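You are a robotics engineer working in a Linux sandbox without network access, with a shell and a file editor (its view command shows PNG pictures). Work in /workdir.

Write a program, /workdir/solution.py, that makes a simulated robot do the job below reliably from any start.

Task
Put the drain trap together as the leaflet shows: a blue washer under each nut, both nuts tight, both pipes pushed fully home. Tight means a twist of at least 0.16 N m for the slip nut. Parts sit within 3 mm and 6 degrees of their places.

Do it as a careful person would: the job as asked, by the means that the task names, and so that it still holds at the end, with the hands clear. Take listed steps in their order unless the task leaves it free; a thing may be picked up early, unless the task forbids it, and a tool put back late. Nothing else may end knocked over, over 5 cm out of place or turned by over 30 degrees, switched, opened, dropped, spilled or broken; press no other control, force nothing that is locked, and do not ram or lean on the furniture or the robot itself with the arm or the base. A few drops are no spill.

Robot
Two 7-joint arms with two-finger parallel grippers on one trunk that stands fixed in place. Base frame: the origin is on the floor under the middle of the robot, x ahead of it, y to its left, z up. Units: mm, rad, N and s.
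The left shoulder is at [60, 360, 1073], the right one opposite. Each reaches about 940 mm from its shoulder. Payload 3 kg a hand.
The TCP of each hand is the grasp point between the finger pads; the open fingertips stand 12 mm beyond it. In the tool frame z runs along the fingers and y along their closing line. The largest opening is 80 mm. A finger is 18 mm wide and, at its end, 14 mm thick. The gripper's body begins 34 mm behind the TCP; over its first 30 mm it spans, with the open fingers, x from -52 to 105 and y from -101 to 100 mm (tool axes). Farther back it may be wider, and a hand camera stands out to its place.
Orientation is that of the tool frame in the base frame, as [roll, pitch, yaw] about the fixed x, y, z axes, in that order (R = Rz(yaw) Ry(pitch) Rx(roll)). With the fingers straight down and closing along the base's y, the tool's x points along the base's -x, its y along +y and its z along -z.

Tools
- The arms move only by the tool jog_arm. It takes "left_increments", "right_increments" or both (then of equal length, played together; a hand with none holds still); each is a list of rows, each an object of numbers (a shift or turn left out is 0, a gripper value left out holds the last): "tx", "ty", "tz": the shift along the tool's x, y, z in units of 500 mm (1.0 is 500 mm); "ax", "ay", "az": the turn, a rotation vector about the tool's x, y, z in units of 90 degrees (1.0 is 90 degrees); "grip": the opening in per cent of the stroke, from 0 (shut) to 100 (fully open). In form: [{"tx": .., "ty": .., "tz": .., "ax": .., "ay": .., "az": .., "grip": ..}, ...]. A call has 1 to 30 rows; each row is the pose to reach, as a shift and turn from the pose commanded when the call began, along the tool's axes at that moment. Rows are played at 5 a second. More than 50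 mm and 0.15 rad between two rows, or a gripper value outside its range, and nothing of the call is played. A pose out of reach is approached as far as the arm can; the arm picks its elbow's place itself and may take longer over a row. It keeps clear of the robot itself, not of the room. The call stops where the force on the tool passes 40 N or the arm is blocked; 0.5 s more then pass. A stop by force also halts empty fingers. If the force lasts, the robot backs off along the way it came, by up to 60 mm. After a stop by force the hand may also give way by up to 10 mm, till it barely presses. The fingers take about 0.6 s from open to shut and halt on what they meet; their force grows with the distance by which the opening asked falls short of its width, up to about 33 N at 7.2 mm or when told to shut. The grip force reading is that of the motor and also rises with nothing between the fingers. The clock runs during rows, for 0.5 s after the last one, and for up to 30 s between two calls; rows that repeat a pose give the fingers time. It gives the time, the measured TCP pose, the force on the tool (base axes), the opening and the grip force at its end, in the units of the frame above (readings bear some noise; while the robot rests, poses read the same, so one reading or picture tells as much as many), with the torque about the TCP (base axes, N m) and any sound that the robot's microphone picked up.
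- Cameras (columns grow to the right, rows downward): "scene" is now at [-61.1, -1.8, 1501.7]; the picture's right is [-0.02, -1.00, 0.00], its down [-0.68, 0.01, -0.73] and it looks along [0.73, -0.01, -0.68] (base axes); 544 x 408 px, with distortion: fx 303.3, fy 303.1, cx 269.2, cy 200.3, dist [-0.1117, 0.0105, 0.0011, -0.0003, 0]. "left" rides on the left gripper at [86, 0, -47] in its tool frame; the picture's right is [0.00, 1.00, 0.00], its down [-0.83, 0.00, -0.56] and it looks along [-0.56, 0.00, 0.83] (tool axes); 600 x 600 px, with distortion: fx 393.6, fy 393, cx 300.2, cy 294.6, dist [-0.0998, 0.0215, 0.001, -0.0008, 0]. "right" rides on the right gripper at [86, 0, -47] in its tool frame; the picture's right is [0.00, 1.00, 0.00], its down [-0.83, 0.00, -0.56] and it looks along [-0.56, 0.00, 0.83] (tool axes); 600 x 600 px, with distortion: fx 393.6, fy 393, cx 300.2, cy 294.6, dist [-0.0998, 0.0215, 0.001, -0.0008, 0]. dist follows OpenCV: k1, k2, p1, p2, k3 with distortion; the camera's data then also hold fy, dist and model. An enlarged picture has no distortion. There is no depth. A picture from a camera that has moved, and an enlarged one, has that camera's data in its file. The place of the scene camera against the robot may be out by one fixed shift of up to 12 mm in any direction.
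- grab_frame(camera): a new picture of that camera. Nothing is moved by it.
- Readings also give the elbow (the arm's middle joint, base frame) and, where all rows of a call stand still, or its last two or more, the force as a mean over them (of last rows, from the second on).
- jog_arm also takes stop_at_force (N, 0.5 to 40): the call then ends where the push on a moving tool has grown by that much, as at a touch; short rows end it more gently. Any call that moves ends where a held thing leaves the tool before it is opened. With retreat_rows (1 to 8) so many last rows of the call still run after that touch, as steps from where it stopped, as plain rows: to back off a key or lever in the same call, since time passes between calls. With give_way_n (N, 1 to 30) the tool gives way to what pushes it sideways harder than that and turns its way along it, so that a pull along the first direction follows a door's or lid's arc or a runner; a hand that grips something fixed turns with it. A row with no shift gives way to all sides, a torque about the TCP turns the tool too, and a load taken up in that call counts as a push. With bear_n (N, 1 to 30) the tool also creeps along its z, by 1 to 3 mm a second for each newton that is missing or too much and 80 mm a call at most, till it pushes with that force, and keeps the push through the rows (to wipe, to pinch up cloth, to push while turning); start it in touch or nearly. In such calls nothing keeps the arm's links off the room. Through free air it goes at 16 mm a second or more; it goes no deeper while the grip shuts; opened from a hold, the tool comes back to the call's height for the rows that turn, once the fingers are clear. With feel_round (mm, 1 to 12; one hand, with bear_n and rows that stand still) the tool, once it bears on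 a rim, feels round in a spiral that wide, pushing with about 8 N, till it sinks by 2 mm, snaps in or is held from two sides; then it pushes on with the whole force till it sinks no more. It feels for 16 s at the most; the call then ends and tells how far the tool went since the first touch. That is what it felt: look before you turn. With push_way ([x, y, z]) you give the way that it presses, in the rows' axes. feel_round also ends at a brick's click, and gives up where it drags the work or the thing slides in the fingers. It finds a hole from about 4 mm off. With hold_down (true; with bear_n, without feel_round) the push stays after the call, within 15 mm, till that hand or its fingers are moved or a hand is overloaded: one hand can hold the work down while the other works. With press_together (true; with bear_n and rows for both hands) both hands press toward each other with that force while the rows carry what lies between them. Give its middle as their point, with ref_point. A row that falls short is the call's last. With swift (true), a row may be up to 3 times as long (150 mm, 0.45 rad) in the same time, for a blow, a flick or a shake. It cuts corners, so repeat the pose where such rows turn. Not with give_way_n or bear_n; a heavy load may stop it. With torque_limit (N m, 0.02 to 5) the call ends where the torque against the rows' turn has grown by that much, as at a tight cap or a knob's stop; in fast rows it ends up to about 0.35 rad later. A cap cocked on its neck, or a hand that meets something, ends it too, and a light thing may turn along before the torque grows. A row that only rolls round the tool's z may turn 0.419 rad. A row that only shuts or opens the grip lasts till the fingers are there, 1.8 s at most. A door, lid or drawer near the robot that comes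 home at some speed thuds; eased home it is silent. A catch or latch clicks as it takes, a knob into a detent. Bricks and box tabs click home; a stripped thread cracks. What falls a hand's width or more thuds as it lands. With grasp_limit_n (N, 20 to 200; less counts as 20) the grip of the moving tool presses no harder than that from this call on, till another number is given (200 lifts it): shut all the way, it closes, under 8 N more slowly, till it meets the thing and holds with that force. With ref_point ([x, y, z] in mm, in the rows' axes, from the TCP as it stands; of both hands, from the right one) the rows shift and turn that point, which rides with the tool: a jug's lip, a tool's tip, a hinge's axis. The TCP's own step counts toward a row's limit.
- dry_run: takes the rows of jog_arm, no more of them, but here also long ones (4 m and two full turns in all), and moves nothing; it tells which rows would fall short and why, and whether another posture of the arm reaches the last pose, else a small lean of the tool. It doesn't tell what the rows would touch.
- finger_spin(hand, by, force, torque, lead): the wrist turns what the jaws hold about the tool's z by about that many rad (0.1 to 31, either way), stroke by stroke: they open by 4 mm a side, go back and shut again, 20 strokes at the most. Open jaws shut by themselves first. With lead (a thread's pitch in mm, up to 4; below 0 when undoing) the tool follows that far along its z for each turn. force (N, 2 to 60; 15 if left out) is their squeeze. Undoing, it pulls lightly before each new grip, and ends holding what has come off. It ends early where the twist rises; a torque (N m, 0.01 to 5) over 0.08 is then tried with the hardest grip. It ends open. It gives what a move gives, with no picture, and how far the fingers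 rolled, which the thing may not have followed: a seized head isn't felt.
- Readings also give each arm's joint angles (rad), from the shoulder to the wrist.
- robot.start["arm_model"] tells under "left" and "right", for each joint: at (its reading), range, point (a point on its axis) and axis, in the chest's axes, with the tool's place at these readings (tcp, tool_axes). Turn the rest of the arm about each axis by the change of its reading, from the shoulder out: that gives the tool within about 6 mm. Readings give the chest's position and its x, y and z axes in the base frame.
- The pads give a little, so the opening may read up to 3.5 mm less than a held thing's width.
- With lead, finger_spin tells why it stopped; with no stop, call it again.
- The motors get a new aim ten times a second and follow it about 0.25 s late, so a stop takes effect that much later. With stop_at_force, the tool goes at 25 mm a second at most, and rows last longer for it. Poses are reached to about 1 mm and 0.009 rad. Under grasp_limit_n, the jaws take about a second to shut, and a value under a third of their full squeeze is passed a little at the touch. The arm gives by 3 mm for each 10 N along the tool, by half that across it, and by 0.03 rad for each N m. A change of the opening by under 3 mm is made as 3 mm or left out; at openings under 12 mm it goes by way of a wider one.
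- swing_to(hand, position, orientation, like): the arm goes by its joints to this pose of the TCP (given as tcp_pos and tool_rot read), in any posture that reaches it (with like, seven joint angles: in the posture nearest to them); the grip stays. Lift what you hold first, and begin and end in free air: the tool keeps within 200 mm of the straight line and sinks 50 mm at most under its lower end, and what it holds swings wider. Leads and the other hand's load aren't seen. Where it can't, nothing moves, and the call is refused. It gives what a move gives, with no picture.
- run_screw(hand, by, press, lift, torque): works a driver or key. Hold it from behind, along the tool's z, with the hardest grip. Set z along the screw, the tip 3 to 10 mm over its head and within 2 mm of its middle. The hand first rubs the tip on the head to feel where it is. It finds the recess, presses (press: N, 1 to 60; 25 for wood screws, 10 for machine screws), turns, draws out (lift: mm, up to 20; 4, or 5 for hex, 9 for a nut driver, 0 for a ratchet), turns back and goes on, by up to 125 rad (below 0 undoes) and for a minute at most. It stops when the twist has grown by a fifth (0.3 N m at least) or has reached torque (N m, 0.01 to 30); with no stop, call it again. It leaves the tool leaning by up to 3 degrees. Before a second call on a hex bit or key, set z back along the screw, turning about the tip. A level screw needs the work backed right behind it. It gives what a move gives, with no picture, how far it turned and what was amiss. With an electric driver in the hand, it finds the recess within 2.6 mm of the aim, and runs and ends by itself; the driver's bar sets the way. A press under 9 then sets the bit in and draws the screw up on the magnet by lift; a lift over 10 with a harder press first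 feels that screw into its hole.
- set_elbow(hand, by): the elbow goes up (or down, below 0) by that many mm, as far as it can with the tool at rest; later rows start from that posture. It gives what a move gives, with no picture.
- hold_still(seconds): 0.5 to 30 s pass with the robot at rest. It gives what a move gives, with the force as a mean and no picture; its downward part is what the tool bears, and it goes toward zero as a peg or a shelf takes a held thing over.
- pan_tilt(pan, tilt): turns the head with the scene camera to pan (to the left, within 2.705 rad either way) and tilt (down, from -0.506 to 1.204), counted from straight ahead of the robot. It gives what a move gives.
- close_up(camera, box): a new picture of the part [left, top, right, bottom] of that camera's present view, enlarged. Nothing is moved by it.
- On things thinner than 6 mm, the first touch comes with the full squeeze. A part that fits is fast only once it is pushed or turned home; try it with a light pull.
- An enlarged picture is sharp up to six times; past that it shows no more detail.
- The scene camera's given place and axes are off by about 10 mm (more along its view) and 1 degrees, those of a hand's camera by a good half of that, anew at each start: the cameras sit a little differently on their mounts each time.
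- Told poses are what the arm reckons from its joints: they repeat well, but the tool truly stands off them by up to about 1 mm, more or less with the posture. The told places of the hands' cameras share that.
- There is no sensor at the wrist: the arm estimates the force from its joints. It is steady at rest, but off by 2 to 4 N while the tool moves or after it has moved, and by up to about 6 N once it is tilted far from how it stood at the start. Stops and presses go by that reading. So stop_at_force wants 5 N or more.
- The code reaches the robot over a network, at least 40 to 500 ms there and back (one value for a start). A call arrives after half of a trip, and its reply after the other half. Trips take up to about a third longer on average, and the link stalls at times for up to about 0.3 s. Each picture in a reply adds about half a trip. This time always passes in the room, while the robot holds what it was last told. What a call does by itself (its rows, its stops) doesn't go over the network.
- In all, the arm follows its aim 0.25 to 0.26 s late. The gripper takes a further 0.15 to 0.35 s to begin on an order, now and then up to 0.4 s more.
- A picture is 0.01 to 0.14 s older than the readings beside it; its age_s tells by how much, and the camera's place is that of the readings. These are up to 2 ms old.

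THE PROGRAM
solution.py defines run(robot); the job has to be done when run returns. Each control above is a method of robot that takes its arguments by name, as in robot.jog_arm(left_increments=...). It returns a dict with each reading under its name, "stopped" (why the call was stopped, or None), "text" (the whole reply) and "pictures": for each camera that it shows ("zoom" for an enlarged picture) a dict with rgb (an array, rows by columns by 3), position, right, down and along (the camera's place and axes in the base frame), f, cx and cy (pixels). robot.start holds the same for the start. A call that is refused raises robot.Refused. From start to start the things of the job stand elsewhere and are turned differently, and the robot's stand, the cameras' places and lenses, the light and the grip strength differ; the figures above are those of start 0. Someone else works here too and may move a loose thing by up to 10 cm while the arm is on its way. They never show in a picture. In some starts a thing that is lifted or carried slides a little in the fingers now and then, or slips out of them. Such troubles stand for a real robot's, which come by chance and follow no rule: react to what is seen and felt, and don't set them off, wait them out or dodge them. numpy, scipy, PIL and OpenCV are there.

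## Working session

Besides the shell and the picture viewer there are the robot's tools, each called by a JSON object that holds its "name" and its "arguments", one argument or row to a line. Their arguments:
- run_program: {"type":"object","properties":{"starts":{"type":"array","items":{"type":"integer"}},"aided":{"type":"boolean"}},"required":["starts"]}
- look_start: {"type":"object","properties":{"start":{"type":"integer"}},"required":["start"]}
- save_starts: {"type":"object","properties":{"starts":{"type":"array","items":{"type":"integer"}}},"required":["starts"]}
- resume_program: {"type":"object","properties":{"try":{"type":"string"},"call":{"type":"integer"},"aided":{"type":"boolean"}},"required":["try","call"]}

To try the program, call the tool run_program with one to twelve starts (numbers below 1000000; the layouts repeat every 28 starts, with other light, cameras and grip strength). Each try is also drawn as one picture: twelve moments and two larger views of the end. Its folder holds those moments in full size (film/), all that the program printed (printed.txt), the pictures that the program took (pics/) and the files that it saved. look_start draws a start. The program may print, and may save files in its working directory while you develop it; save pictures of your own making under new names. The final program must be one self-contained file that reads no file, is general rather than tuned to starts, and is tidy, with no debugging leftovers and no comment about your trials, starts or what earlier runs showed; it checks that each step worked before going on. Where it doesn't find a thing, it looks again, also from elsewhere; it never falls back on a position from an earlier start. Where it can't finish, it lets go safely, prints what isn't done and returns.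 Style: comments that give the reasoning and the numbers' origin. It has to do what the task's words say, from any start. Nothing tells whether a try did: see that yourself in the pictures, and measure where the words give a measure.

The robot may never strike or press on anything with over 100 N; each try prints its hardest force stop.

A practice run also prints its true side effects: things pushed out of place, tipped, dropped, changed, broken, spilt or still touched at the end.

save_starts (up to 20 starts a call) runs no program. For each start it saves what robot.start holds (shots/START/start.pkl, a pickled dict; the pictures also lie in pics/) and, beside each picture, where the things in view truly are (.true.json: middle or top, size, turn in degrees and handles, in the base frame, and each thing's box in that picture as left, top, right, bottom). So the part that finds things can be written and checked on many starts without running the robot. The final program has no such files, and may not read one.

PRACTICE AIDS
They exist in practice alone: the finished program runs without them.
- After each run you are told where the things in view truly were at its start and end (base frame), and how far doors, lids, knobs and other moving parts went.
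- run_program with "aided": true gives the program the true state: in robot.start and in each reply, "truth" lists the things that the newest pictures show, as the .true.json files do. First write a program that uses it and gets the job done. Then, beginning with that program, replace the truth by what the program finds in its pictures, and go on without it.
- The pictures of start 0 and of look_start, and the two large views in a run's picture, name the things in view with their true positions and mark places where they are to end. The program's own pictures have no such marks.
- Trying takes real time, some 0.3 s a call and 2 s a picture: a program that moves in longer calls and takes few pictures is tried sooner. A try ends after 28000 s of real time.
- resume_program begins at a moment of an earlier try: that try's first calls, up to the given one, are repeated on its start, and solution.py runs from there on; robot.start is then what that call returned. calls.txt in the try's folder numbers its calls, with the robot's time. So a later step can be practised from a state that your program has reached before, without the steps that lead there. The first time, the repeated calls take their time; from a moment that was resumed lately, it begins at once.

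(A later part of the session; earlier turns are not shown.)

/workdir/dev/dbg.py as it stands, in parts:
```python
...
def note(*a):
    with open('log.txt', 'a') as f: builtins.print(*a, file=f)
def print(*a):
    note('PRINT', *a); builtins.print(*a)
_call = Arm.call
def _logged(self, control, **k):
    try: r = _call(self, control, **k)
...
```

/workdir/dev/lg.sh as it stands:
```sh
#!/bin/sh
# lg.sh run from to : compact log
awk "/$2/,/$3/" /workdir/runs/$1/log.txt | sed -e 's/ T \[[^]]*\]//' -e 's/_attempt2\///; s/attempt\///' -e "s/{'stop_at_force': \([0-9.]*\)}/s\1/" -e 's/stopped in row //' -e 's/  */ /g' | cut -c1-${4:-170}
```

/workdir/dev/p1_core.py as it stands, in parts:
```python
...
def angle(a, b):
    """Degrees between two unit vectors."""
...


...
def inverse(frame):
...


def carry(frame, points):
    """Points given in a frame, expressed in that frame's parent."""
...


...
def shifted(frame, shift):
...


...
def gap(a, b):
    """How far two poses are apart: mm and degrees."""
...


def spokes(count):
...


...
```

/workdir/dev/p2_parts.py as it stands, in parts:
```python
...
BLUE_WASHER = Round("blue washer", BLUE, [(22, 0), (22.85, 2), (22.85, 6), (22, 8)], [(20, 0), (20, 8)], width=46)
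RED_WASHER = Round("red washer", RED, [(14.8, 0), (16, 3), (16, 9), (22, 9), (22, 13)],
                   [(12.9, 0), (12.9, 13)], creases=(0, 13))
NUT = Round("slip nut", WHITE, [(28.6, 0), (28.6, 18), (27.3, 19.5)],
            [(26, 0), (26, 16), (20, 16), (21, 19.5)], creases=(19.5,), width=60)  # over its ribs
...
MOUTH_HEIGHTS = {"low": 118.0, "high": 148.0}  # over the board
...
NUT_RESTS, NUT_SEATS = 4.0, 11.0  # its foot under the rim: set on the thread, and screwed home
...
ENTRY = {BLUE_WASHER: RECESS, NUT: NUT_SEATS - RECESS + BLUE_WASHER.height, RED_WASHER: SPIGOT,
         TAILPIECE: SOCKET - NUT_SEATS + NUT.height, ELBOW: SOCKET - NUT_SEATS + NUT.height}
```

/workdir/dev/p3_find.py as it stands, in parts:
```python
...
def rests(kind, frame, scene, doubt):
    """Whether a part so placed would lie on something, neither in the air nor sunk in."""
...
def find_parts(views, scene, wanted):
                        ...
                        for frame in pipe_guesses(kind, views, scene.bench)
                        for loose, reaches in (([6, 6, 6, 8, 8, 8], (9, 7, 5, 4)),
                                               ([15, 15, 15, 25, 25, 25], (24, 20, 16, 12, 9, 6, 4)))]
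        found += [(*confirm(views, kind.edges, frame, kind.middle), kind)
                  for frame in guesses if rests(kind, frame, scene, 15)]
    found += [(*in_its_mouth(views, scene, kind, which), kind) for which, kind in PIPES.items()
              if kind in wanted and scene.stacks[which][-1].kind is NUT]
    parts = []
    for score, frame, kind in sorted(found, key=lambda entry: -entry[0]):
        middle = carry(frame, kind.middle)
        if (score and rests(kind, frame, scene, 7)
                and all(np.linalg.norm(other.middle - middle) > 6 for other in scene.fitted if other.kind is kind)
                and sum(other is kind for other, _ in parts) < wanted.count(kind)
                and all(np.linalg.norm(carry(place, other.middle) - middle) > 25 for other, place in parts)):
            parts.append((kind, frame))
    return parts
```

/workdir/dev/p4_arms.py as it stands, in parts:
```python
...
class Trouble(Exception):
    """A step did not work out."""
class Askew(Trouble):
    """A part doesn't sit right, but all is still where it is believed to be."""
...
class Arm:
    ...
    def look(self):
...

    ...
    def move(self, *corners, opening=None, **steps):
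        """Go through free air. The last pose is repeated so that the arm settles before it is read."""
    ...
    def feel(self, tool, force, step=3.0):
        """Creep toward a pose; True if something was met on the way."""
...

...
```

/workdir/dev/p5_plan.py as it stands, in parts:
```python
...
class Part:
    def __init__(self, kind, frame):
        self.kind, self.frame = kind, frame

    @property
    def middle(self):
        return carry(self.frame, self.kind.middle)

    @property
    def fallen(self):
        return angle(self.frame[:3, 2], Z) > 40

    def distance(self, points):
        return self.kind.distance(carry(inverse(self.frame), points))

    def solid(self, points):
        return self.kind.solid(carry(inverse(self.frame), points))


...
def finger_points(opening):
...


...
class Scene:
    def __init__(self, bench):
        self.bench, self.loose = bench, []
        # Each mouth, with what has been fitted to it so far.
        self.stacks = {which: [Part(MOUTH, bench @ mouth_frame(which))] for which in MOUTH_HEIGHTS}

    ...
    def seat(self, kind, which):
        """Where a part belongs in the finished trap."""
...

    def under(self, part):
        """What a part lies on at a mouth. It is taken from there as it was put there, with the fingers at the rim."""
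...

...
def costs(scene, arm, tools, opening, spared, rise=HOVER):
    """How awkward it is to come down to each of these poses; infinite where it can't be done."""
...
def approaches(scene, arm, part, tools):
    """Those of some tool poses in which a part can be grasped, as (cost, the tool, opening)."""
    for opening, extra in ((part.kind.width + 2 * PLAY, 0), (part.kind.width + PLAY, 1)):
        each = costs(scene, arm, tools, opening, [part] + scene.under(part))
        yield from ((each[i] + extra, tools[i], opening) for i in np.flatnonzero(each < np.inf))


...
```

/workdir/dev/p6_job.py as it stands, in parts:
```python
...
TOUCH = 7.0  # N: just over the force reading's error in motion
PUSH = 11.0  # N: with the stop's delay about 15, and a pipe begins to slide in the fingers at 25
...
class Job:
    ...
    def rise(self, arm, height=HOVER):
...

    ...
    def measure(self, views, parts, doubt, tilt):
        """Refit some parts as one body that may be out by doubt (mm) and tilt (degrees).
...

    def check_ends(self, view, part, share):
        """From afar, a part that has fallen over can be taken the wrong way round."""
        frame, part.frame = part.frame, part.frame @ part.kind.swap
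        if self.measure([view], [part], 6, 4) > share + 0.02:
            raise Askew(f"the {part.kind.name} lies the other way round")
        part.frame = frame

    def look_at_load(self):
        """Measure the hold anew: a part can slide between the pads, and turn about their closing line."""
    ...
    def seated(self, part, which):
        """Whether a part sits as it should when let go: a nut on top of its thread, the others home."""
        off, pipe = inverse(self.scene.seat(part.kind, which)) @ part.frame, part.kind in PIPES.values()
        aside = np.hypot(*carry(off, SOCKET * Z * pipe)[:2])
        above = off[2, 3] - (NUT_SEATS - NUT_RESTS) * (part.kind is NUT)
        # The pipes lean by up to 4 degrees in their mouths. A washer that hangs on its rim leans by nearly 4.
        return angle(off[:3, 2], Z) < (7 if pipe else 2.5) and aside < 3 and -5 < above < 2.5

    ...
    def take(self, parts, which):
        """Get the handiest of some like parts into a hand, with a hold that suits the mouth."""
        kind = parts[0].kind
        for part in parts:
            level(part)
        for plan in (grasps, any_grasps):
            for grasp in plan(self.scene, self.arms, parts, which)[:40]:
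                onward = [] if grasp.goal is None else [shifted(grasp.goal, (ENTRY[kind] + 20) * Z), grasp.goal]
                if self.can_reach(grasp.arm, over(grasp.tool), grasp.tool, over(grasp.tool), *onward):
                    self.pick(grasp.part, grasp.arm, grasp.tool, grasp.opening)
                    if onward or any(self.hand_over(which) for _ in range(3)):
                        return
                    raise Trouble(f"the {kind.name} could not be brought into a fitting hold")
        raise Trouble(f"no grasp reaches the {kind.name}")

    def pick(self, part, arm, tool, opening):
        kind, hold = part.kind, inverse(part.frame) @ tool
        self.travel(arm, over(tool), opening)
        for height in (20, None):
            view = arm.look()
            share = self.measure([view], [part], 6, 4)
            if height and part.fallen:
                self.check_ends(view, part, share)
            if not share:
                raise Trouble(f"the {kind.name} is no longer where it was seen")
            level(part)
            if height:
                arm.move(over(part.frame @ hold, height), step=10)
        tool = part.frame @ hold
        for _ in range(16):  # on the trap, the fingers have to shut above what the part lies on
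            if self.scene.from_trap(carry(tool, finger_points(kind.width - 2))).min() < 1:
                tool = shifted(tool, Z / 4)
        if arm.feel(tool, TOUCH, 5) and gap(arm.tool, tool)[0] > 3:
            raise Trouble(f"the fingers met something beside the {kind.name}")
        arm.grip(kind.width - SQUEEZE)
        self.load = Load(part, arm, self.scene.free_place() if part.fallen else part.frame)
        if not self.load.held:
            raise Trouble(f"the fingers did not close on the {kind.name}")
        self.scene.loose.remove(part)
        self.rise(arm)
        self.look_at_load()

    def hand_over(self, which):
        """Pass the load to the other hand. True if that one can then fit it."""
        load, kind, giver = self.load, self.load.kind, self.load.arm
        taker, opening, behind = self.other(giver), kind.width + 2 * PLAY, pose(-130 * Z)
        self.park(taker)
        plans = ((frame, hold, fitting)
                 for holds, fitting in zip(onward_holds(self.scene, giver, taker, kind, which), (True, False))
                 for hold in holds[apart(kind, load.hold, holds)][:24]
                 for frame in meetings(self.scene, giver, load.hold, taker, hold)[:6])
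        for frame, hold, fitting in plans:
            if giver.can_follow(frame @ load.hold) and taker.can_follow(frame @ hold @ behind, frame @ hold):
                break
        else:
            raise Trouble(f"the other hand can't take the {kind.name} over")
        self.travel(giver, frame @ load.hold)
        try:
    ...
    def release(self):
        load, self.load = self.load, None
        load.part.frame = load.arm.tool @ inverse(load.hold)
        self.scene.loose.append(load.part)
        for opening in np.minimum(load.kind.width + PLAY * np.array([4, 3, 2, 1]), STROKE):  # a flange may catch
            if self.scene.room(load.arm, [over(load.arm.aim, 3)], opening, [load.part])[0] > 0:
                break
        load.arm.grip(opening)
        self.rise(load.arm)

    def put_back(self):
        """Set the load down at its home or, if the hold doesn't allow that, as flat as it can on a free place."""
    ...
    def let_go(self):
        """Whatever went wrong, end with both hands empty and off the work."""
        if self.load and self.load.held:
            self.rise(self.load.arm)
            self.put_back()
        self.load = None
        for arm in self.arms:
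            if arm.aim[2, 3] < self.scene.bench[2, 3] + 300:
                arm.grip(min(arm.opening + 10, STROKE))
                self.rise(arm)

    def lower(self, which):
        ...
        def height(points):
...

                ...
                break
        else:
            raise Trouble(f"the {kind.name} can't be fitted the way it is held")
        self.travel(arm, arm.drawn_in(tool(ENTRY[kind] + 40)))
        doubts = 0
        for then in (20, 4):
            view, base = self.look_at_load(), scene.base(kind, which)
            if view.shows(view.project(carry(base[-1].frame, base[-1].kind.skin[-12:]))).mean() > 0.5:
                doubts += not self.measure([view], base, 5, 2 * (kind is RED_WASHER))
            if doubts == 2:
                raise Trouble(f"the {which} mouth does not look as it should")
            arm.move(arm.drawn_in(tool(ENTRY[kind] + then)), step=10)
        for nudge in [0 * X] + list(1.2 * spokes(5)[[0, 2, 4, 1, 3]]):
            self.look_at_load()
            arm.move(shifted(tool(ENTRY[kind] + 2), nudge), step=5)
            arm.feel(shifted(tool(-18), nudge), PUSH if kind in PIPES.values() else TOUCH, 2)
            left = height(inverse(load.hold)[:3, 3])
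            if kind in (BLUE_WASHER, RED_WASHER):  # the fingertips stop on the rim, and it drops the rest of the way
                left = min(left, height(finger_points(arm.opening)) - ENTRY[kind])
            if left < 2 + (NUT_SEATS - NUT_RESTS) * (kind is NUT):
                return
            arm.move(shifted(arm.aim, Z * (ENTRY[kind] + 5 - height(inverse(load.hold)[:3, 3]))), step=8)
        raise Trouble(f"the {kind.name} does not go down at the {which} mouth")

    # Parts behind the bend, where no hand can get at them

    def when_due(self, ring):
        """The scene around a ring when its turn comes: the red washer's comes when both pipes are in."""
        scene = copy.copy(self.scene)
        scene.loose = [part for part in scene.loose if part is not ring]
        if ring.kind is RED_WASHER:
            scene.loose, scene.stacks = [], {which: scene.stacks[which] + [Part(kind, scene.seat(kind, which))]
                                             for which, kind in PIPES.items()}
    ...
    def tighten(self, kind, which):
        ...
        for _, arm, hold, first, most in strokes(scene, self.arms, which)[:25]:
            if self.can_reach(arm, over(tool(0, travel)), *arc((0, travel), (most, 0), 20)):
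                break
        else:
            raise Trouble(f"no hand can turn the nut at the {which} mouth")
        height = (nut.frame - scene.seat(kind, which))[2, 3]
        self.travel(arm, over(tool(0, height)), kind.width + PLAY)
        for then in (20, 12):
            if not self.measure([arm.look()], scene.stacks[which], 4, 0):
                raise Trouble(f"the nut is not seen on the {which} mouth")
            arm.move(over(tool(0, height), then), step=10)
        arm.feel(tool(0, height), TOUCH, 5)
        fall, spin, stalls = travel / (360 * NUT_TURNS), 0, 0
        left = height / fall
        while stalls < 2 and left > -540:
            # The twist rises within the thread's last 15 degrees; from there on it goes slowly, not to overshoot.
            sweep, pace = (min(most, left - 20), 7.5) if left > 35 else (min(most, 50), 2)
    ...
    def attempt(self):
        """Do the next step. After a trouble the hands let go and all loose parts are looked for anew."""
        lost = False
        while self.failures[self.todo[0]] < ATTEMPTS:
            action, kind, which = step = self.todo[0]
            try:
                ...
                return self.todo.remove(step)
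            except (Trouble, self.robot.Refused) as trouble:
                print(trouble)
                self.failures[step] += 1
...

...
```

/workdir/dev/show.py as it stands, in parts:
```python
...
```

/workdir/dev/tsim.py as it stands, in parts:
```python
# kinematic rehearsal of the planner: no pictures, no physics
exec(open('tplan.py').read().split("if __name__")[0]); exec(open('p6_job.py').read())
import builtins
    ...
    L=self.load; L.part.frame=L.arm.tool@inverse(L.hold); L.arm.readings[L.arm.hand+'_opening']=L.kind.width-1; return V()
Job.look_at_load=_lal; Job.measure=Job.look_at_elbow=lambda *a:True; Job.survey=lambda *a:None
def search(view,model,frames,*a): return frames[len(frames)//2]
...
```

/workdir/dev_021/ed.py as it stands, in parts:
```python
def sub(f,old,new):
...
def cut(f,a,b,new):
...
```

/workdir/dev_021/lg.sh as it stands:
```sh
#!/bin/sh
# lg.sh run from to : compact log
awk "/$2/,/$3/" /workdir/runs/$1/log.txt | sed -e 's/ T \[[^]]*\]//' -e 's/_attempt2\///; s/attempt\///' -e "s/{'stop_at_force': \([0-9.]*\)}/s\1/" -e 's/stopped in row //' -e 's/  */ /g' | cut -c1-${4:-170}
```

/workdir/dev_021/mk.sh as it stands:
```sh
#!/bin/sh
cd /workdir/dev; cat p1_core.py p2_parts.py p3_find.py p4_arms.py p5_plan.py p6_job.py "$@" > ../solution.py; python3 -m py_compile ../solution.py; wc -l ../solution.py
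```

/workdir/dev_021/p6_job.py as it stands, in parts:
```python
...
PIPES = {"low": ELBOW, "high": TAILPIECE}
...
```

View /workdir/runs/023_start34/film.png

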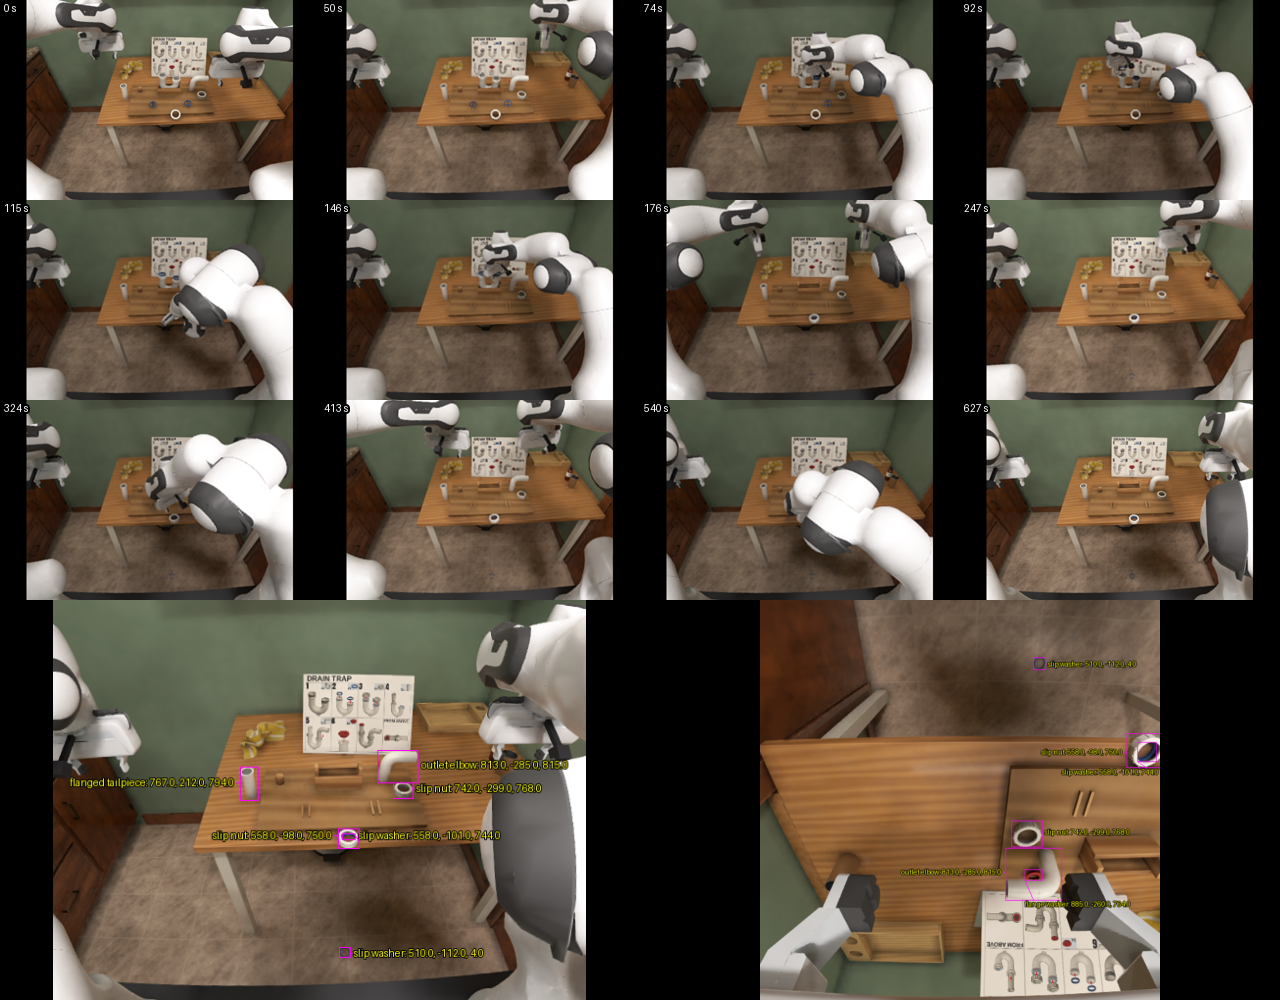

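```bash
cd /workdir/dev && cat > st1.py <<'E'
import re,glob,numpy as np,collections
np.set_printoptions(precision=2,suppress=True)
num=lambda s:np.array([float(x) for x in re.findall(r'-?\d+\.?\d*',s)])
Z=collections.defaultdict(list); feels=collections.Counter(); B=[]; seat=collections.defaultdict(list)
for f in sorted(glob.glob('../runs/0[12][0-9]_start*/log.txt')):
    if int(f.split('/')[2][:3])<19 or '022_' in f: continue
    step=None;n=0
    for l in open(f):
        if l.startswith('bench') and 'None' not in l: B.append(num(l.split('array')[1])[:3])
        if l.startswith(('STEP','END')):
            if step and n: feels[step,n]+=1
            if n>1: print(f,step,n)
            step=' '.join(l.split()[2:-2]); n=0
        if 'lower/feel' in l: n+=1
        if 'PRINT' in l and '023_start34' in f: break
        m=re.match(r'\s+fit \d+ view \d+ (mouth\S*) \[(.*?)\] d \[(.*?)\].*share (.*)',l)
        if m and float(m[4])>.5:
            p=num(m[2]); Z[step.split()[0],m[1]].append((p[2]-(876 if p[2]<890 else 906),float(m[4])))
        m=re.match(r'SEAT (\w+) (.*) (low|high) \[(.*)\] tilt (.*)',l)
        if m: seat[m[2],m[1]].append(np.r_[num(m[4]),float(m[5])])
for k in sorted(feels): print(k,feels[k])
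B=np.array(B); print('bench',B[:,[0,2]].mean(0),B[:,[0,2]].std(0),B[:,2].min(),B[:,2].max())
for k,v in Z.items(): v=np.array(v); print(k,len(v),v.mean(0),v.std(0),v.min(0),v.max(0))
for k,v in seat.items(): v=np.array(v); print(k,len(v),v.mean(0),v.min(0),v.max(0))
E
python3 st1.py; python3 show.py 023_start34 4 380 32 35 38 v28
```

```text
../runs/019_start3/log.txt fit outlet elbow low 3
../runs/019_start6/log.txt fit slip nut high 3
../runs/020_start2/log.txt fit outlet elbow low 2
../runs/021_start6/log.txt fit outlet elbow low 2
../runs/023_start31/log.txt fit blue washer high 2
('fit blue washer high', 1) 47
('fit blue washer high', 2) 1
('fit blue washer low', 1) 48
('fit outlet elbow low', 1) 38
('fit outlet elbow low', 2) 2
('fit outlet elbow low', 3) 1
('fit red washer high', 1) 35
('fit slip nut high', 1) 42
('fit slip nut high', 3) 1
('fit slip nut low', 1) 47
('fit tailpiece high', 1) 42
bench [792.99 757.85] [0.73 0.75] 755.77 759.45
('fit', 'mouth') 194 [-0.28  0.88] [0.46 0.06] [-1.78  0.68] [0.74 0.98]
('fit', 'mouth+blue_washer') 182 [-0.54  0.7 ] [0.56 0.05] [-2.16  0.58] [0.82 0.84]
('tighten', 'mouth+blue_washer+slip_nut') 180 [-0.34  0.78] [0.43 0.03] [-1.46  0.68] [0.56 0.88]
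('fit', 'mouth+blue_washer+slip_nut') 168 [0.17 0.66] [0.53 0.04] [-1.09  0.54] [1.46 0.77]
('blue washer', 'True') 96 [ 0.05  0.49 -0.6   0.36] [-1.7  -0.46 -1.26  0.  ] [1.74 1.63 0.11 0.7 ]
('slip nut', 'True') 90 [-0.01 -0.5   7.31  0.17] [-1.53 -1.97  6.09  0.  ] [2.21 0.73 8.76 0.5 ]
('tailpiece', 'True') 41 [-0.17  0.21 -0.12  0.28] [-1.68 -0.55 -0.89  0.  ] [0.98 1.21 0.5  0.8 ]
('outlet elbow', 'True') 37 [ 0.3   0.18 -1.04  2.39] [-3.18 -1.85 -2.42  1.5 ] [2.04 2.02 1.06 4.1 ]
('red washer', 'True') 35 [ 0.13 -0.27 -0.14  0.13] [-1.17 -1.68 -0.7   0.  ] [0.84 0.75 0.26 0.3 ]
('outlet elbow', 'False') 4 [ 1.1  -3.15 -1.6   2.9 ] [ 0.58 -6.83 -3.07  1.3 ] [ 1.63  0.53 -0.13  4.5 ]
('blue washer', 'False') 2 [-0.08 -0.14 -2.62  3.4 ] [-0.08 -0.14 -2.62  3.4 ] [-0.08 -0.14 -2.62  3.4 ]
```

View /workdir/pics/m.png

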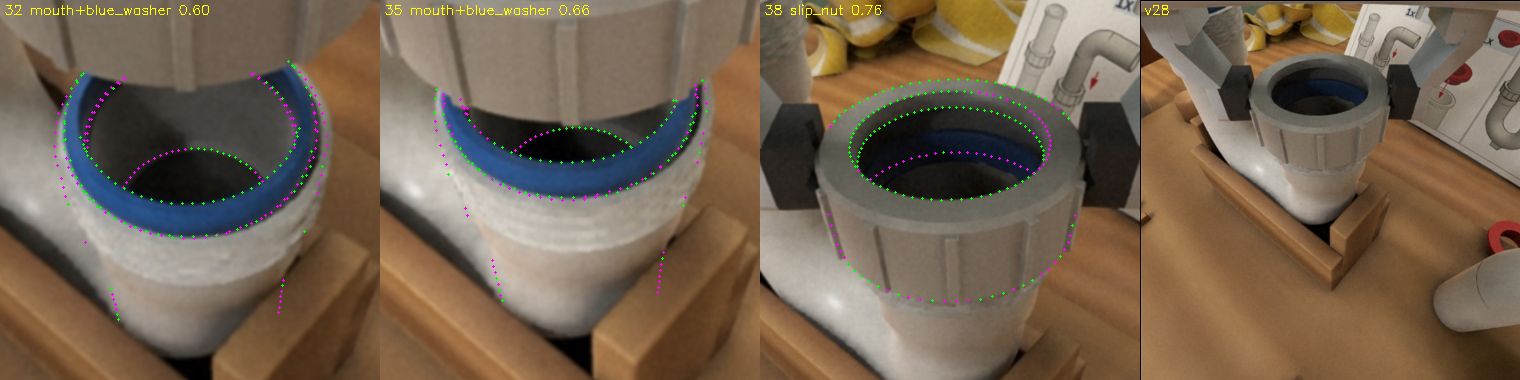

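```bash
cd /workdir/dev && ./lg.sh 019_start6 "STEP.*fit slip nut high" "STEP.*tighten" 150 | grep -A3 "lower/feel\|mouth" | grep -v "^--" | head -40; echo ======; ./lg.sh 023_start33 "STEP.*fit slip nut high" "PRINT" 200 | head -30
```

```text
 fit 48 view 35 mouth+blue_washer [792.64 -39.88 905.14] d [ 0.07 0.4 -0.63] axis [0. 0.] yaw -0.1 share 0.72
 117 252.3 fit/lower/move r [792.1, -39.9, 946.7] y20.3 t15.0 F [-1.0, -1.1, 1.7] E [321.8, -250.9, 1233.8] o 58.5 41.2 
 TRUE slip nut [794.0, -39.0, 939.0] yaw -7.0 tilt 0 [930.0, 949.0]
 TRUE slip nut [793.0, -39.0, 940.0] yaw -7.0 tilt 0 [930.0, 949.0]
 fit 51 view 36 mouth+blue_washer [793.17 -39.74 904.63] d [ 0.53 0.14 -0.51] axis [0. 0.] yaw -0.1 share 0.65
 119 254.2 fit/lower/move r [792.0, -39.8, 931.0] y20.3 t14.9 F [0.8, 0.3, 1.4] E [325.1, -250.1, 1228.8] o 58.5 41.5 
 TRUE slip nut [793.0, -39.0, 923.0] yaw -7.0 tilt 0 [914.0, 933.0]
 TRUE slip nut [793.0, -39.0, 924.0] yaw -7.0 tilt 0 [914.0, 933.0]
 122 258.1 fit/lower/feel r s7.0 [792.0, -39.0, 923.1] y20.3 t14.9 F [1.3, -1.1, 1.2] E [327.1, -249.1, 1225.2] o 58.0 40.8 STOP 8 (right hand): the f
 TRUE slip nut [794.0, -38.0, 916.0] yaw -14.0 tilt 0 [906.0, 925.0]
 123 259.4 fit/lower/move r [791.9, -40.2, 931.0] y20.3 t14.9 F [1.7, -0.4, -1.7] E [325.0, -249.8, 1229.1] o 58.0 41.1 
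 TRUE slip nut [794.0, -39.0, 923.0] yaw -14.0 tilt 0 [914.0, 933.0]
 126 263.2 fit/lower/feel r s7.0 [792.4, -39.2, 923.3] y20.1 t15.1 F [-0.2, 0.2, -0.8] E [327.1, -249.9, 1226.2] o 58.0 41.0 STOP 7 (right hand): the 
 TRUE slip nut [795.0, -38.0, 916.0] yaw -14.0 tilt 0 [906.0, 926.0]
 127 264.5 fit/lower/move r [792.4, -39.3, 931.3] y20.1 t15.1 F [0.3, -0.9, -2.3] E [326.0, -251.0, 1228.9] o 58.0 40.8 
 TRUE slip nut [795.0, -38.0, 924.0] yaw -14.0 tilt 0 [914.0, 934.0]
 130 268.6 fit/lower/feel r s7.0 [790.4, -40.3, 918.8] y20.3 t14.9 F [-0.6, 0.0, -1.0] E [327.0, -249.9, 1226.1] o 58.0 41.2 STOP 9 (right hand): the 
 TRUE slip nut [793.0, -129.0, 875.0] yaw -108.0 tilt 0 [865.0, 885.0]
 TRUE slip nut [793.0, -39.0, 911.0] yaw -14.0 tilt 0 [901.0, 921.0]
 131 269.8 fit/release/grip r [790.4, -40.2, 918.7] y20.3 t14.9 F [-0.6, 0.0, -1.3] E [326.9, -248.8, 1226.0] o 67.8 0.1 
======
STEP 129 fit slip nut high real 717
 130 317.1 can_reach/make_room/park/move r [458.6, -429.0, 1113.3] y-0.1 t0.1 F [0.5, -0.2, 0.0] E [-1.1, -312.0, 1390.1] o 80.0 0.0 
 132 321.9 take/pick/travel/move l [569.9, 152.6, 812.9] y-42.3 t30.3 F [-0.9, 3.7, 2.0] E [257.9, 264.9, 1315.0] o 78.1 0.2 
 fit 42 view 32 slip_nut [588.39 166.2 755.47] d [-1.84 0.65 -0.57] axis [-28.92 -0.01] yaw -2.4 share 0.92
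 134 323.9 fit/take/pick/move l [575.8, 161.5, 786.9] y-42.4 t29.9 F [1.4, 0.9, 0.8] E [277.1, 267.0, 1297.9] o 78.1 0.0 
 fit 43 view 33 slip_nut [588.58 166.14 755.02] d [ 0.19 -0.06 -0.46] axis [-29.11 0.21] yaw -2.4 share 0.96
 136 326.2 fit/take/pick/feel l s7.0 [579.7, 164.1, 771.9] y-42.4 t29.7 F [1.3, 0.8, 1.2] E [288.0, 267.0, 1287.9] o 78.3 0.1 STOP 5 (left hand): the force on the tool changed by as much as was asked;
PRINT the fingers met something beside the slip nut
```

```bash
cd /workdir/dev && ./lg.sh 023_start31 "STEP.*fit blue washer high" "STEP.*fit slip" 130 | awk '/PRINT/{p=1} p' | grep -v "survey\|let_go" | uniq -f 2 | head -90
```

```text
PRINT the left hand did not get through: 8 (left hand): the held thing left the tool; the commanded pose is now the measured one
find_parts [18, 19, 20, 21] 87s
 outlet elbow [ 813.18 -178.35 827.41] [-0. -0.05 1. ]
 red washer [600.47 46.39 764.31] [0. 0.01 1. ]
 blue washer [737.1 87.26 762.57] [ 0. -0. 1.]
 tailpiece [829.15 263.65 811.81] [0.01 0. 1. ]
 slip nut [677.81 224.65 768.33] [ 0.03 -0.01 1. ]
 slip nut [ 701.09 -187.24 768.3 ] [ 0. -0.01 1. ]
 57 151.7 can_reach/make_room/park/move r [460.2, -429.0, 1113.7] y0.3 t0.2 F [1.3, 1.4, -0.3] E [-9.0, -362.9, 1392.0] o 77.7 0.0
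 59 158.5 take/pick/travel/move l [735.3, 87.1, 823.1] y-166.1 t40.0 F [3.4, 2.1, 1.5] E [313.0, 242.0, 1242.1] o 53.9 0.1 
 fit 17 view 22 blue_washer [736.47 88.21 756.2 ] d [-0.64 0.95 -2.37] axis [2.09 3.06] yaw 3.8 share 0.81
 61 160.5 fit/take/pick/move l [734.5, 88.4, 790.9] y-166.1 t40.0 F [4.1, 2.5, 2.4] E [321.9, 235.1, 1221.9] o 53.9 0.1 
 fit 18 view 23 blue_washer [736.72 88.34 756.68] d [ 0.11 -0.08 0.5 ] axis [0.72 2.3 ] yaw 3.8 share 0.90
 63 162.6 fit/take/pick/feel l s7.0 [735.4, 88.6, 773.2] y-166.1 t40.1 F [4.7, 2.1, 5.5] E [327.2, 231.0, 1210.1] o 54.2 0.6 
 64 163.8 fit/take/pick/grip l [735.4, 87.7, 772.9] y-166.1 t40.1 F [3.8, 2.5, 4.5] E [326.9, 229.9, 1209.1] o 44.8 31.8 
 65 165.5 take/pick/rise/move l [734.9, 88.0, 822.0] y-166.0 t40.1 F [4.5, 1.9, 1.2] E [313.1, 242.3, 1242.0] o 44.8 31.8 
 TRUE slip washer [736.0, 88.0, 811.0] yaw -59.0 tilt 0 [807.0, 815.0]
 fit 19 view 24 blue_washer [736.16 88.5 806.12] d [-0.1 -0.3 0.33] axis [0.69 1.08] yaw 3.9 share 1.00
 fit 20 view 24 blue_washer [736.11 88.5 805.9 ] d [-0.15 -0.31 0.12] axis [1.28 1.23] yaw 4.0 share 1.00
 cannot follow left [793.65 61.05 918.32] y80 t41 slack 35 left hand would fall short: row 7, 8, 9, 10 (row 7: joint 7 at its end 
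 69 171.2 insert/lower/travel/move l [793.2, 57.9, 960.6] y-130.3 t41.2 F [1.9, 2.4, 0.4] E [316.0, 208.9, 1207.9] o 44.4 32.0 
 TRUE slip washer [795.0, 60.0, 950.0] yaw -26.0 tilt 1 [945.0, 955.0]
 fit 21 view 25 blue_washer [795.09 60.65 945.15] d [1.16 1.2 0.4 ] axis [ 0.11 -1.45] yaw 40.0 share 0.98
 fit 22 view 25 blue_washer [795.05 60.62 944.94] d [1.12 1.17 0.19] axis [ 0.51 -1.05] yaw 40.0 share 0.97
 fit 23 view 25 mouth [793.42 61.09 905.82] d [-0.37 1.69 0.36] axis [0. 0.] yaw 0.1 share 0.80
 71 173.3 fit/insert/lower/move l [791.3, 58.7, 941.7] y-129.9 t40.2 F [2.0, 1.3, 1.4] E [316.9, 210.1, 1207.8] o 44.4 32.5 
 TRUE slip washer [793.0, 60.0, 930.0] yaw -26.0 tilt 0 [926.0, 935.0]
 TRUE slip washer [793.0, 60.0, 931.0] yaw -26.0 tilt 0 [926.0, 935.0]
 fit 24 view 26 blue_washer [793.23 61.13 926.42] d [0.03 0.04 0.23] axis [-0.17 -0.57] yaw 40.0 share 1.00
 fit 25 view 26 blue_washer [793.22 61.12 926.35] d [0.02 0.03 0.17] axis [ 0.05 -0.54] yaw 40.0 share 1.00
 fit 26 view 26 mouth [793.85 61.26 906.27] d [0.42 0.17 0.45] axis [0. 0.] yaw 0.1 share 0.87
 73 175.4 fit/insert/lower/move l [791.8, 58.9, 925.9] y-129.8 t39.8 F [3.1, 2.5, 0.9] E [320.0, 210.0, 1202.1] o 44.4 32.1 
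 TRUE slip washer [793.0, 61.0, 915.0] yaw -26.0 tilt 1 [910.0, 919.0]
 TRUE slip washer [794.0, 61.0, 915.0] yaw -26.0 tilt 1 [910.0, 919.0]
 fit 27 view 27 blue_washer [793.67 61.08 910.33] d [-0.06 -0.1 -0.27] axis [0.2 0.76] yaw 40.0 share 0.96
 fit 28 view 27 blue_washer [793.63 61.03 910.05] d [-0.11 -0.15 -0.55] axis [0.61 1.36] yaw 40.0 share 0.95
 75 177.0 fit/insert/lower/move l [792.0, 58.9, 923.6] y-129.9 t40.4 F [2.5, 1.4, 0.2] E [319.8, 207.9, 1199.0] o 44.4 32.1 
 TRUE slip washer [794.0, 61.0, 912.0] yaw -26.0 tilt 0 [908.0, 917.0]
 76 178.7 fit/insert/lower/feel l s7.0 [792.6, 59.1, 921.1] y-129.9 t40.4 F [2.4, 2.2, 1.9] E [321.1, 208.0, 1198.0] o 44.4 32.1 S
 TRUE slip washer [794.0, 61.0, 910.0] yaw -26.0 tilt 0 [906.0, 914.0]
 77 180.0 fit/insert/release/grip l [792.2, 58.9, 920.9] y-129.9 t40.4 F [2.2, 2.1, 0.4] E [321.1, 208.0, 1198.0] o 78.4 0.1 
 TRUE slip washer [794.0, 61.0, 907.0] yaw -26.0 tilt 0 [903.0, 911.0]
 78 181.7 insert/release/rise/move l [791.9, 58.3, 970.4] y-129.9 t40.4 F [2.6, 1.4, -0.6] E [313.1, 212.1, 1216.0] o 78.4 0.0 
 fit 29 view 28 blue_washer [793.7 61.34 900.66] d [-0.76 -0.16 -4.9 ] axis [2.99 1.65] yaw 40.1 share 0.76
SEAT False blue washer high [-0.08 -0.14 -2.62] tilt 3.4
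PRINT the blue washer does not sit right at the high mouth
SEAT False blue washer high [-0.08 -0.14 -2.62] tilt 3.4
 81 190.5 take/pick/travel/move l [793.7, 61.6, 964.5] y-19.8 t5.1 F [0.8, 0.5, 0.4] E [335.2, 251.0, 1211.0] o 62.3 0.0 
 fit 30 view 29 blue_washer [794.68 61.04 902.14] d [ 0.77 -0.41 1.49] axis [-0.05 0.48] yaw 40.1 share 0.97
 83 192.4 fit/take/pick/move l [794.8, 61.6, 936.2] y-19.9 t5.1 F [0.6, -0.4, -0.3] E [339.1, 249.8, 1202.1] o 62.3 0.1 
 fit 31 view 30 blue_washer [794.51 61.29 902.05] d [-0.16 0.21 -0.09] axis [0.2 0.06] yaw 40.1 share 1.00
 85 194.4 fit/take/pick/feel l s7.0 [793.8, 61.4, 920.1] y-19.9 t5.1 F [0.2, 0.0, 1.2] E [340.8, 249.2, 1198.1] o 62.3 0.1 
 86 195.7 fit/take/pick/grip l [793.8, 61.4, 920.1] y-19.9 t5.1 F [0.1, 0.0, 1.2] E [340.8, 249.2, 1198.1] o 44.4 32.1 
 87 197.4 take/pick/rise/move l [793.9, 61.7, 970.0] y-19.9 t5.1 F [0.5, 0.8, 0.8] E [335.0, 252.3, 1211.8] o 44.4 32.3 
 TRUE slip washer [794.0, 61.0, 957.0] yaw -26.0 tilt 0 [953.0, 961.0]
 fit 32 view 31 blue_washer [794.98 61.17 951.81] d [ 0.36 -0.42 -0.14] axis [-0.67 0.32] yaw 40.1 share 0.99
 fit 33 view 31 blue_washer [795.13 61.14 951.71] d [ 0.5 -0.45 -0.24] axis [-0.72 0.32] yaw 40.1 share 0.98
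 90 200.1 insert/lower/travel/move l [792.8, 61.8, 964.7] y-19.9 t4.5 F [0.2, 1.0, -0.2] E [335.8, 250.0, 1208.0] o 44.4 32.0 
 TRUE slip washer [793.0, 61.0, 952.0] yaw -26.0 tilt 1 [947.0, 956.0]
 fit 34 view 32 blue_washer [793.64 61.52 946.63] d [-0.08 0.09 0.13] axis [-0.12 -0.09] yaw 40.1 share 1.00
 fit 35 view 32 blue_washer [793.88 61.43 946.45] d [ 0.16 0.01 -0.05] axis [-0.25 -0.02] yaw 40.1 share 1.00
 fit 36 view 32 mouth [793.42 60.96 905.66] d [-0.43 -0.3 -0.62] axis [0. 0.] yaw 0.1 share 0.96
 92 202.2 fit/insert/lower/move l [793.2, 61.5, 943.9] y-19.9 t4.5 F [0.4, 0.0, 1.2] E [338.0, 250.0, 1202.8] o 44.4 32.8 
 TRUE slip washer [793.0, 61.0, 931.0] yaw -26.0 tilt 1 [926.0, 935.0]
 fit 37 view 33 blue_washer [794.01 61.28 925.94] d [-0.04 0.06 0.11] axis [-0.14 -0.2 ] yaw 40.1 share 1.00
 fit 38 view 33 blue_washer [794.27 61.18 925.72] d [ 0.23 -0.04 -0.11] axis [-0.28 -0.21] yaw 40.1 share 1.00
 fit 39 view 33 mouth [793.77 60.72 905.53] d [ 0.35 -0.24 -0.12] axis [0. 0.] yaw 0.1 share 0.90
 94 204.6 fit/insert/lower/move l [792.8, 60.6, 927.3] y-19.9 t4.5 F [0.8, 0.6, 0.8] E [340.1, 249.0, 1198.1] o 44.4 31.9 
 TRUE slip washer [793.0, 60.0, 914.0] yaw -26.0 tilt 1 [910.0, 919.0]
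 fit 40 view 34 blue_washer [793.52 60.44 909.32] d [-0.09 0.06 -0.02] axis [ 0.13 -0.48] yaw 40.1 share 0.94
 96 206.3 fit/insert/lower/move l [793.0, 61.0, 925.2] y-19.9 t5.1 F [0.8, 0.1, 0.0] E [339.1, 250.2, 1201.0] o 44.4 31.7 
 TRUE slip washer [793.0, 60.0, 912.0] yaw -26.0 tilt 0 [908.0, 916.0]
 97 208.6 fit/insert/lower/feel l s7.0 [793.3, 61.0, 919.9] y-19.9 t5.1 F [-0.4, 0.2, 0.9] E [341.2, 249.0, 1198.0] o 44.4 32.0 ST
 TRUE slip washer [793.0, 60.0, 907.0] yaw -26.0 tilt 0 [903.0, 911.0]
 98 209.8 fit/insert/release/grip l [793.4, 61.0, 919.8] y-19.9 t5.1 F [-0.4, 0.3, 0.5] E [341.2, 249.0, 1198.0] o 78.4 0.1 
 99 211.5 insert/release/rise/move l [793.2, 60.2, 969.9] y-19.9 t5.1 F [2.0, 0.5, 0.1] E [334.8, 251.0, 1211.8] o 78.4 0.1 
 fit 42 view 35 blue_washer [794.34 60.41 901.88] d [ 0.17 -0.28 -0.05] axis [-0.27 -0.07] yaw 40.1 share 0.95
SEAT True blue washer high [ 0.32 0.57 -0.65] tilt 0.3
STEP 100 fit slip nut low real 576
```

```bash
cd /workdir/dev && cat > st2.py <<'E'
import re,glob,numpy as np,collections
np.set_printoptions(precision=2,suppress=True,linewidth=200)
num=lambda s:np.array([float(x) for x in re.findall(r'-?\d+\.?\d*',s)])
R=collections.defaultdict(list); S=collections.defaultdict(list)
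D={'slip_nut':11,'blue_washer':3,'tailpiece':30.4,'outlet_elbow':30.4}
for f in sorted(glob.glob('../runs/0[12][0-9]_start*/log.txt')):
    if int(f.split('/')[2][:3])<19 or '022_' in f: continue
    lv=[]
    for l in open(f):
        if l.startswith('bench') and 'None' not in l: lv=[num(l.split('array')[1])[2]]
        if 'PRINT' in l and '023_start34' in f: break
        m=re.match(r'\s+\d+ [\d.]+ (\S+) ([lr]) .*?\[(.*?)\]',l)
        if m:
            tz=num(m[3])[2]
            if 'lower/feel' in l and last[0] in D:
                z=last[1]+tz; H=118 if mz<890 else 148
                R[last[0]].append([z-(x+H-D[last[0]]) for x in (lv[-1],np.median(lv),np.mean(lv),np.mean(lv[-2:]))])
        m=re.match(r'\s+fit \d+ view \d+ (\S*) \[(.*?)\] d \[(.*?)\].*share (.*)',l)
        if m and float(m[4])>.4:
            p=num(m[2])
            if m[1].startswith('mouth'): mz=p[2]; lv.append(mz-(118 if mz<890 else 148))
            else: last=(m[1],p[2]-tz); pz=p[2]
        if l.startswith('SEAT') and last[0] in D:
            H=118 if mz<890 else 148; S[last[0]].append([pz-(x+H-D[last[0]]) for x in (lv[-1],np.median(lv),np.mean(lv),np.mean(lv[-2:]))])
for T in R,S:
  for k,v in T.items():
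    v=np.array(v); ok=abs(v[:,1]-np.median(v[:,1]))<3; print(k,len(v),'mean',v[ok].mean(0),'sd',v[ok].std(0),'max',v[ok].max(0),'out',v[~ok,1])
E
python3 st2.py
```

```text
blue_washer 97 mean [2.18 2.11 2.11 2.15] sd [0.58 0.6  0.61 0.56] max [3.19 3.27 3.31 3.22] out []
slip_nut 98 mean [7.03 6.86 6.88 7.08] sd [0.58 0.39 0.37 0.41] max [9.37 8.45 8.48 8.71] out [10.95 11.01 15.2  15.19 15.07 14.19 14.57]
tailpiece 42 mean [-1.03 -0.58 -0.56 -0.95] sd [1.43 1.4  1.39 1.44] max [1.76 2.31 2.28 1.82] out [-8.34  4.17 -5.38  3.61 -5.61 -3.96]
outlet_elbow 45 mean [-2.02 -1.41 -1.43 -1.93] sd [0.72 0.64 0.61 0.69] max [-0.69 -0.13 -0.27 -0.66] out [-6.81 37.27 39.23 -8.07 -6.88]
blue_washer 98 mean [-0.64 -0.7  -0.71 -0.66] sd [0.37 0.35 0.37 0.33] max [0.11 0.34 0.13 0.03] out []
slip_nut 90 mean [7.31 7.16 7.18 7.37] sd [0.46 0.29 0.27 0.32] max [8.77 8.16 7.89 8.25] out []
tailpiece 41 mean [-0.12  0.37  0.38 -0.04] sd [0.31 0.44 0.41 0.29] max [0.5  1.16 1.16 0.56] out []
outlet_elbow 41 mean [-1.1  -0.49 -0.51 -1.  ] sd [0.92 0.72 0.72 0.88] max [1.06 1.64 1.58 1.36] out []
```

```bash
cd /workdir/dev && python3 - <<'E'
from ed import *
sub('p3_find.py','''    for score, frame, kind in sorted(found, key=lambda entry: -entry[0]):
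        middle = carry(frame, kind.middle)
        if (score and rests(kind, frame, scene, 7)''','''    for _, frame, kind in sorted(filter(first_item, found), key=first_item, reverse=True):
        middle = carry(frame, kind.middle)
        if (rests(kind, frame, scene, 7)''')
sub('p5_plan.py','''        self.bench, self.loose = bench, []
''','''        self.bench, self.loose = bench, []
        self.levels = [bench[2, 3]]  # the board's height, by each look at the bend
''')
sub('p5_plan.py','''        each = costs(scene, arm, tools, opening, [part] + scene.under(part))
        yield from ((each[i] + extra, tools[i], opening) for i in np.flatnonzero(each < np.inf))''',
'''        each = costs(scene, arm, tools, opening, [part] + scene.under(part))
        each += (5 * np.array(tools)[:, 2, 1]) ** 2 * part.kind.symmetric  # a finger that is lower meets the table
        yield from ((each[i] + extra, tools[i], opening) for i in np.flatnonzero(each < np.inf))''')
f='p6_job.py'
sub(f,'''    def check_ends(self''','''    def look_at_mouth(self, view, which):
        """The bend has some play in its cradle. It keeps its height, of which one picture is unsure by 2 mm."""
        scene, stack = self.scene, self.scene.stacks[which]
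        if not self.measure([view], stack, 5, 0):
            return False
        scene.levels.append(stack[0].frame[2, 3] - MOUTH_HEIGHTS[which])
        scene.bench[2, 3] = np.mean(scene.levels)
        for part in stack:
            part.frame = shifted(part.frame, Z * (scene.bench[2, 3] - scene.levels[-1]))
        return True

    def check_ends(self''')
sub(f,'''        return angle(off[:3, 2], Z) < (7 if pipe else 2.5) and aside < 3 and -5 < above < 2.5''',
'''        return angle(off[:3, 2], Z) < (7 if pipe else 2.5) and aside < 4 and -5 < above < 2.5''')
sub(f,'''                    self.pick(grasp.part, grasp.arm, grasp.tool, grasp.opening)''','''                    self.pick(grasp.part, which, grasp.arm, grasp.tool, grasp.opening)''')
sub(f,'''    def pick(self, part, arm, tool, opening):''','''    def pick(self, part, which, arm, tool, opening):''')
sub(f,'''        tool = part.frame @ hold
        for _ in range(16):''','''        if kind not in PIPES.values() and self.seated(part, which):
            raise Askew(f"from near by, the {kind.name} sits right after all")
        tool = part.frame @ hold
        for _ in range(16):''')
sub(f,'''gap(arm.tool, tool)[0] > 3:''','''gap(arm.tool, tool)[0] > np.clip(kind.height / 3, 3, 6):''')
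sub(f,'''        self.scene.loose.remove(part)
        self.rise(arm)
        self.look_at_load()
''','''        self.scene.loose.remove(part)
        if not self.lift():
            raise Askew(f"the {kind.name} is on its thread already")
        self.look_at_load()

    def lift(self):
        """Raise the load. A nut that has caught a thread brings the bend along; it is then set down again."""
        load, arm, scene, start = self.load, self.load.arm, self.scene, self.load.arm.aim
        load.follow()
        mouths = [which for which, stack in scene.stacks.items() if stack[0] in scene.under(load.part)]
        self.rise(arm)
        load.follow()
        if load.kind is not NUT or not mouths or self.look_at_mouth(arm.look(), mouths[0]):
            return True
        arm.feel(start, PUSH)
        self.release()
        load.part.frame = shifted(scene.seat(NUT, mouths[0]), Z * (NUT_SEATS - NUT_RESTS))
        return False
''')
sub(f,'''    @property
    def skin(self):''','''    def follow(self):
        self.part.frame = self.arm.tool @ inverse(self.hold)

    @property
    def skin(self):''')
sub(f,'''        load.part.frame = load.arm.tool @ inverse(load.hold)
        self.scene.loose.append''','''        load.follow()
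        self.scene.loose.append''')
sub(f,'''        if self.load and self.load.held:
            self.rise(self.load.arm)
            self.put_back()''','''        if self.load and self.load.held and self.lift():
            self.put_back()''')
sub(f,'''                doubts += not self.measure([view], base, 5, 2 * (kind is RED_WASHER))
''','''                seen = self.measure([view], base, 5, 2) if kind is RED_WASHER else self.look_at_mouth(view, which)
                doubts += not seen
''')
cut(f,'''        for nudge in [0 * X] + list(1.2''','''    # Parts behind the bend''','''        start = ENTRY[kind] + 2
        for nudge in [0 * X] + list(1.2 * spokes(5)[[0, 2, 4, 1, 3]]):
            self.look_at_load()
            arm.move(shifted(tool(start), nudge), step=5)
            arm.feel(shifted(tool(-18), nudge), PUSH if kind in PIPES.values() else TOUCH, 2)
            left = height(inverse(load.hold)[:3, 3])
            if kind in (BLUE_WASHER, RED_WASHER):  # the fingertips stop on the rim, and it drops the rest of the way
                left = min(left, height(finger_points(arm.opening)) - ENTRY[kind])
            if left < 2.4 + (NUT_SEATS - NUT_RESTS) * (kind is NUT):
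                return
            # A nut is barely lifted, in case it has caught its thread after all.
            start = min(start, left + 2) if kind is NUT else ENTRY[kind] + 5
            arm.move(shifted(arm.aim, Z * (start - height(inverse(load.hold)[:3, 3]))), step=8)
        raise Trouble(f"the {kind.name} does not go down at the {which} mouth")

''')
sub(f,'''            if not self.measure([arm.look()], scene.stacks[which], 4, 0):''','''            if not self.look_at_mouth(arm.look(), which):''')
sub(f,'''            except (Trouble, self.robot.Refused) as trouble:
                print(trouble)''','''            except Exception as trouble:  # also a call that is refused, or a fit that breaks down
                print(trouble)''')
sub(f,'''        except (Trouble, self.robot.Refused) as trouble:
            print(f"Giving up''','''        except Exception as trouble:
            print(f"Giving up''')
sub('dbg.py','''def print(*a):
    note('PRINT', *a); builtins.print(*a)''','''def print(*a):
    note('PRINT', *a); builtins.print(*[str(x)[:110] for x in a])
    import sys
    if sys.exc_info()[0] and not isinstance(sys.exc_info()[1], Trouble): note(traceback.format_exc()); builtins.print('BUG', traceback.format_exc()[-200:])''')
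sub('tsim.py','Job.measure=Job.look_at_elbow=','Job.measure=Job.look_at_mouth=Job.look_at_elbow=')
E
export OMP_NUM_THREADS=1
(timeout 550 python3 tsim.py 5 6 8 10 1 > /tmp/a.txt 2>&1 &
timeout 550 python3 tdrop.py Nr "range(0,6)" > /tmp/b.txt 2>&1; wait); cat /tmp/a.txt /tmp/b.txt
```

```text
5 bly-20t10/10 bly-30t0/0 sry20t15/15 sly0t26/5 tly-10t20/20 ory91t21/18 rly-20t5/5 60s
6 bry30t0/0 bry20t5/5 sry0t24/5 sry0t15/15 tly-10t20/20 ory90t18/15 rake [  0. -45.   0.] rry0t15/15 60s
8 bly-30t5/5 bly-10t0/0 sry0t20/20 sly0t24/5 tly0t20/20 ory91t21/18 rly-30t5/5 43s
10 bry20t5/5 bly-20t5/5 sry10t10/10 sly0t21/10 tly90t28/60 ory90t18/15 rly-50t10/10 44s
1 bly-30t10/10 bly-20t10/10 sly10t10/10 sly-30t20/20 tly-10t20/20 ory91t21/18 rake [ -27. -225.    0.] rry30t30/30 64s
20 slip seed 0 [-169.  157.] y12 t90: sly-78t50/40  28s
3 slip seed 1 [-52. 198.] y52 t90: sly-38t20/110 FAIL the other hand can't take the slip nut over 36s
4 slip seed 2 [-135.  -30.] y241 t180: sry41t0/180 sly-150t90/0  65s
5 slip seed 3 [-148.  -29.] y172 t180: sly-28t0/180 sry10t95/25  38s
20 slip seed 4 [-130.  164.] y196 t180: sry56t0/180 sly-132t96/15  33s
3 slip seed 5 [ 15. 135.] y186 t180: sly-64t20/160 sry132t101/20  20s
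20 red  seed 0 [-169.  157.] y12 t90: rly-78t50/40  11s
3 red  seed 1 [-52. 198.] y52 t90: rly-38t0/90 FAIL the other hand can't take the red washer over 12s
4 red  seed 2 [-135.  -30.] y241 t180: rry41t0/180 rly-130t90/0  37s
5 red  seed 3 [-148.  -29.] y172 t180: rly-28t0/180 rry-5t93/30  42s
20 red  seed 4 [-130.  164.] y196 t180: rry46t0/180 rly-135t98/20  49s
3 red  seed 5 [ 15. 135.] y186 t180: rly-64t20/160 rry132t101/20  36s
```

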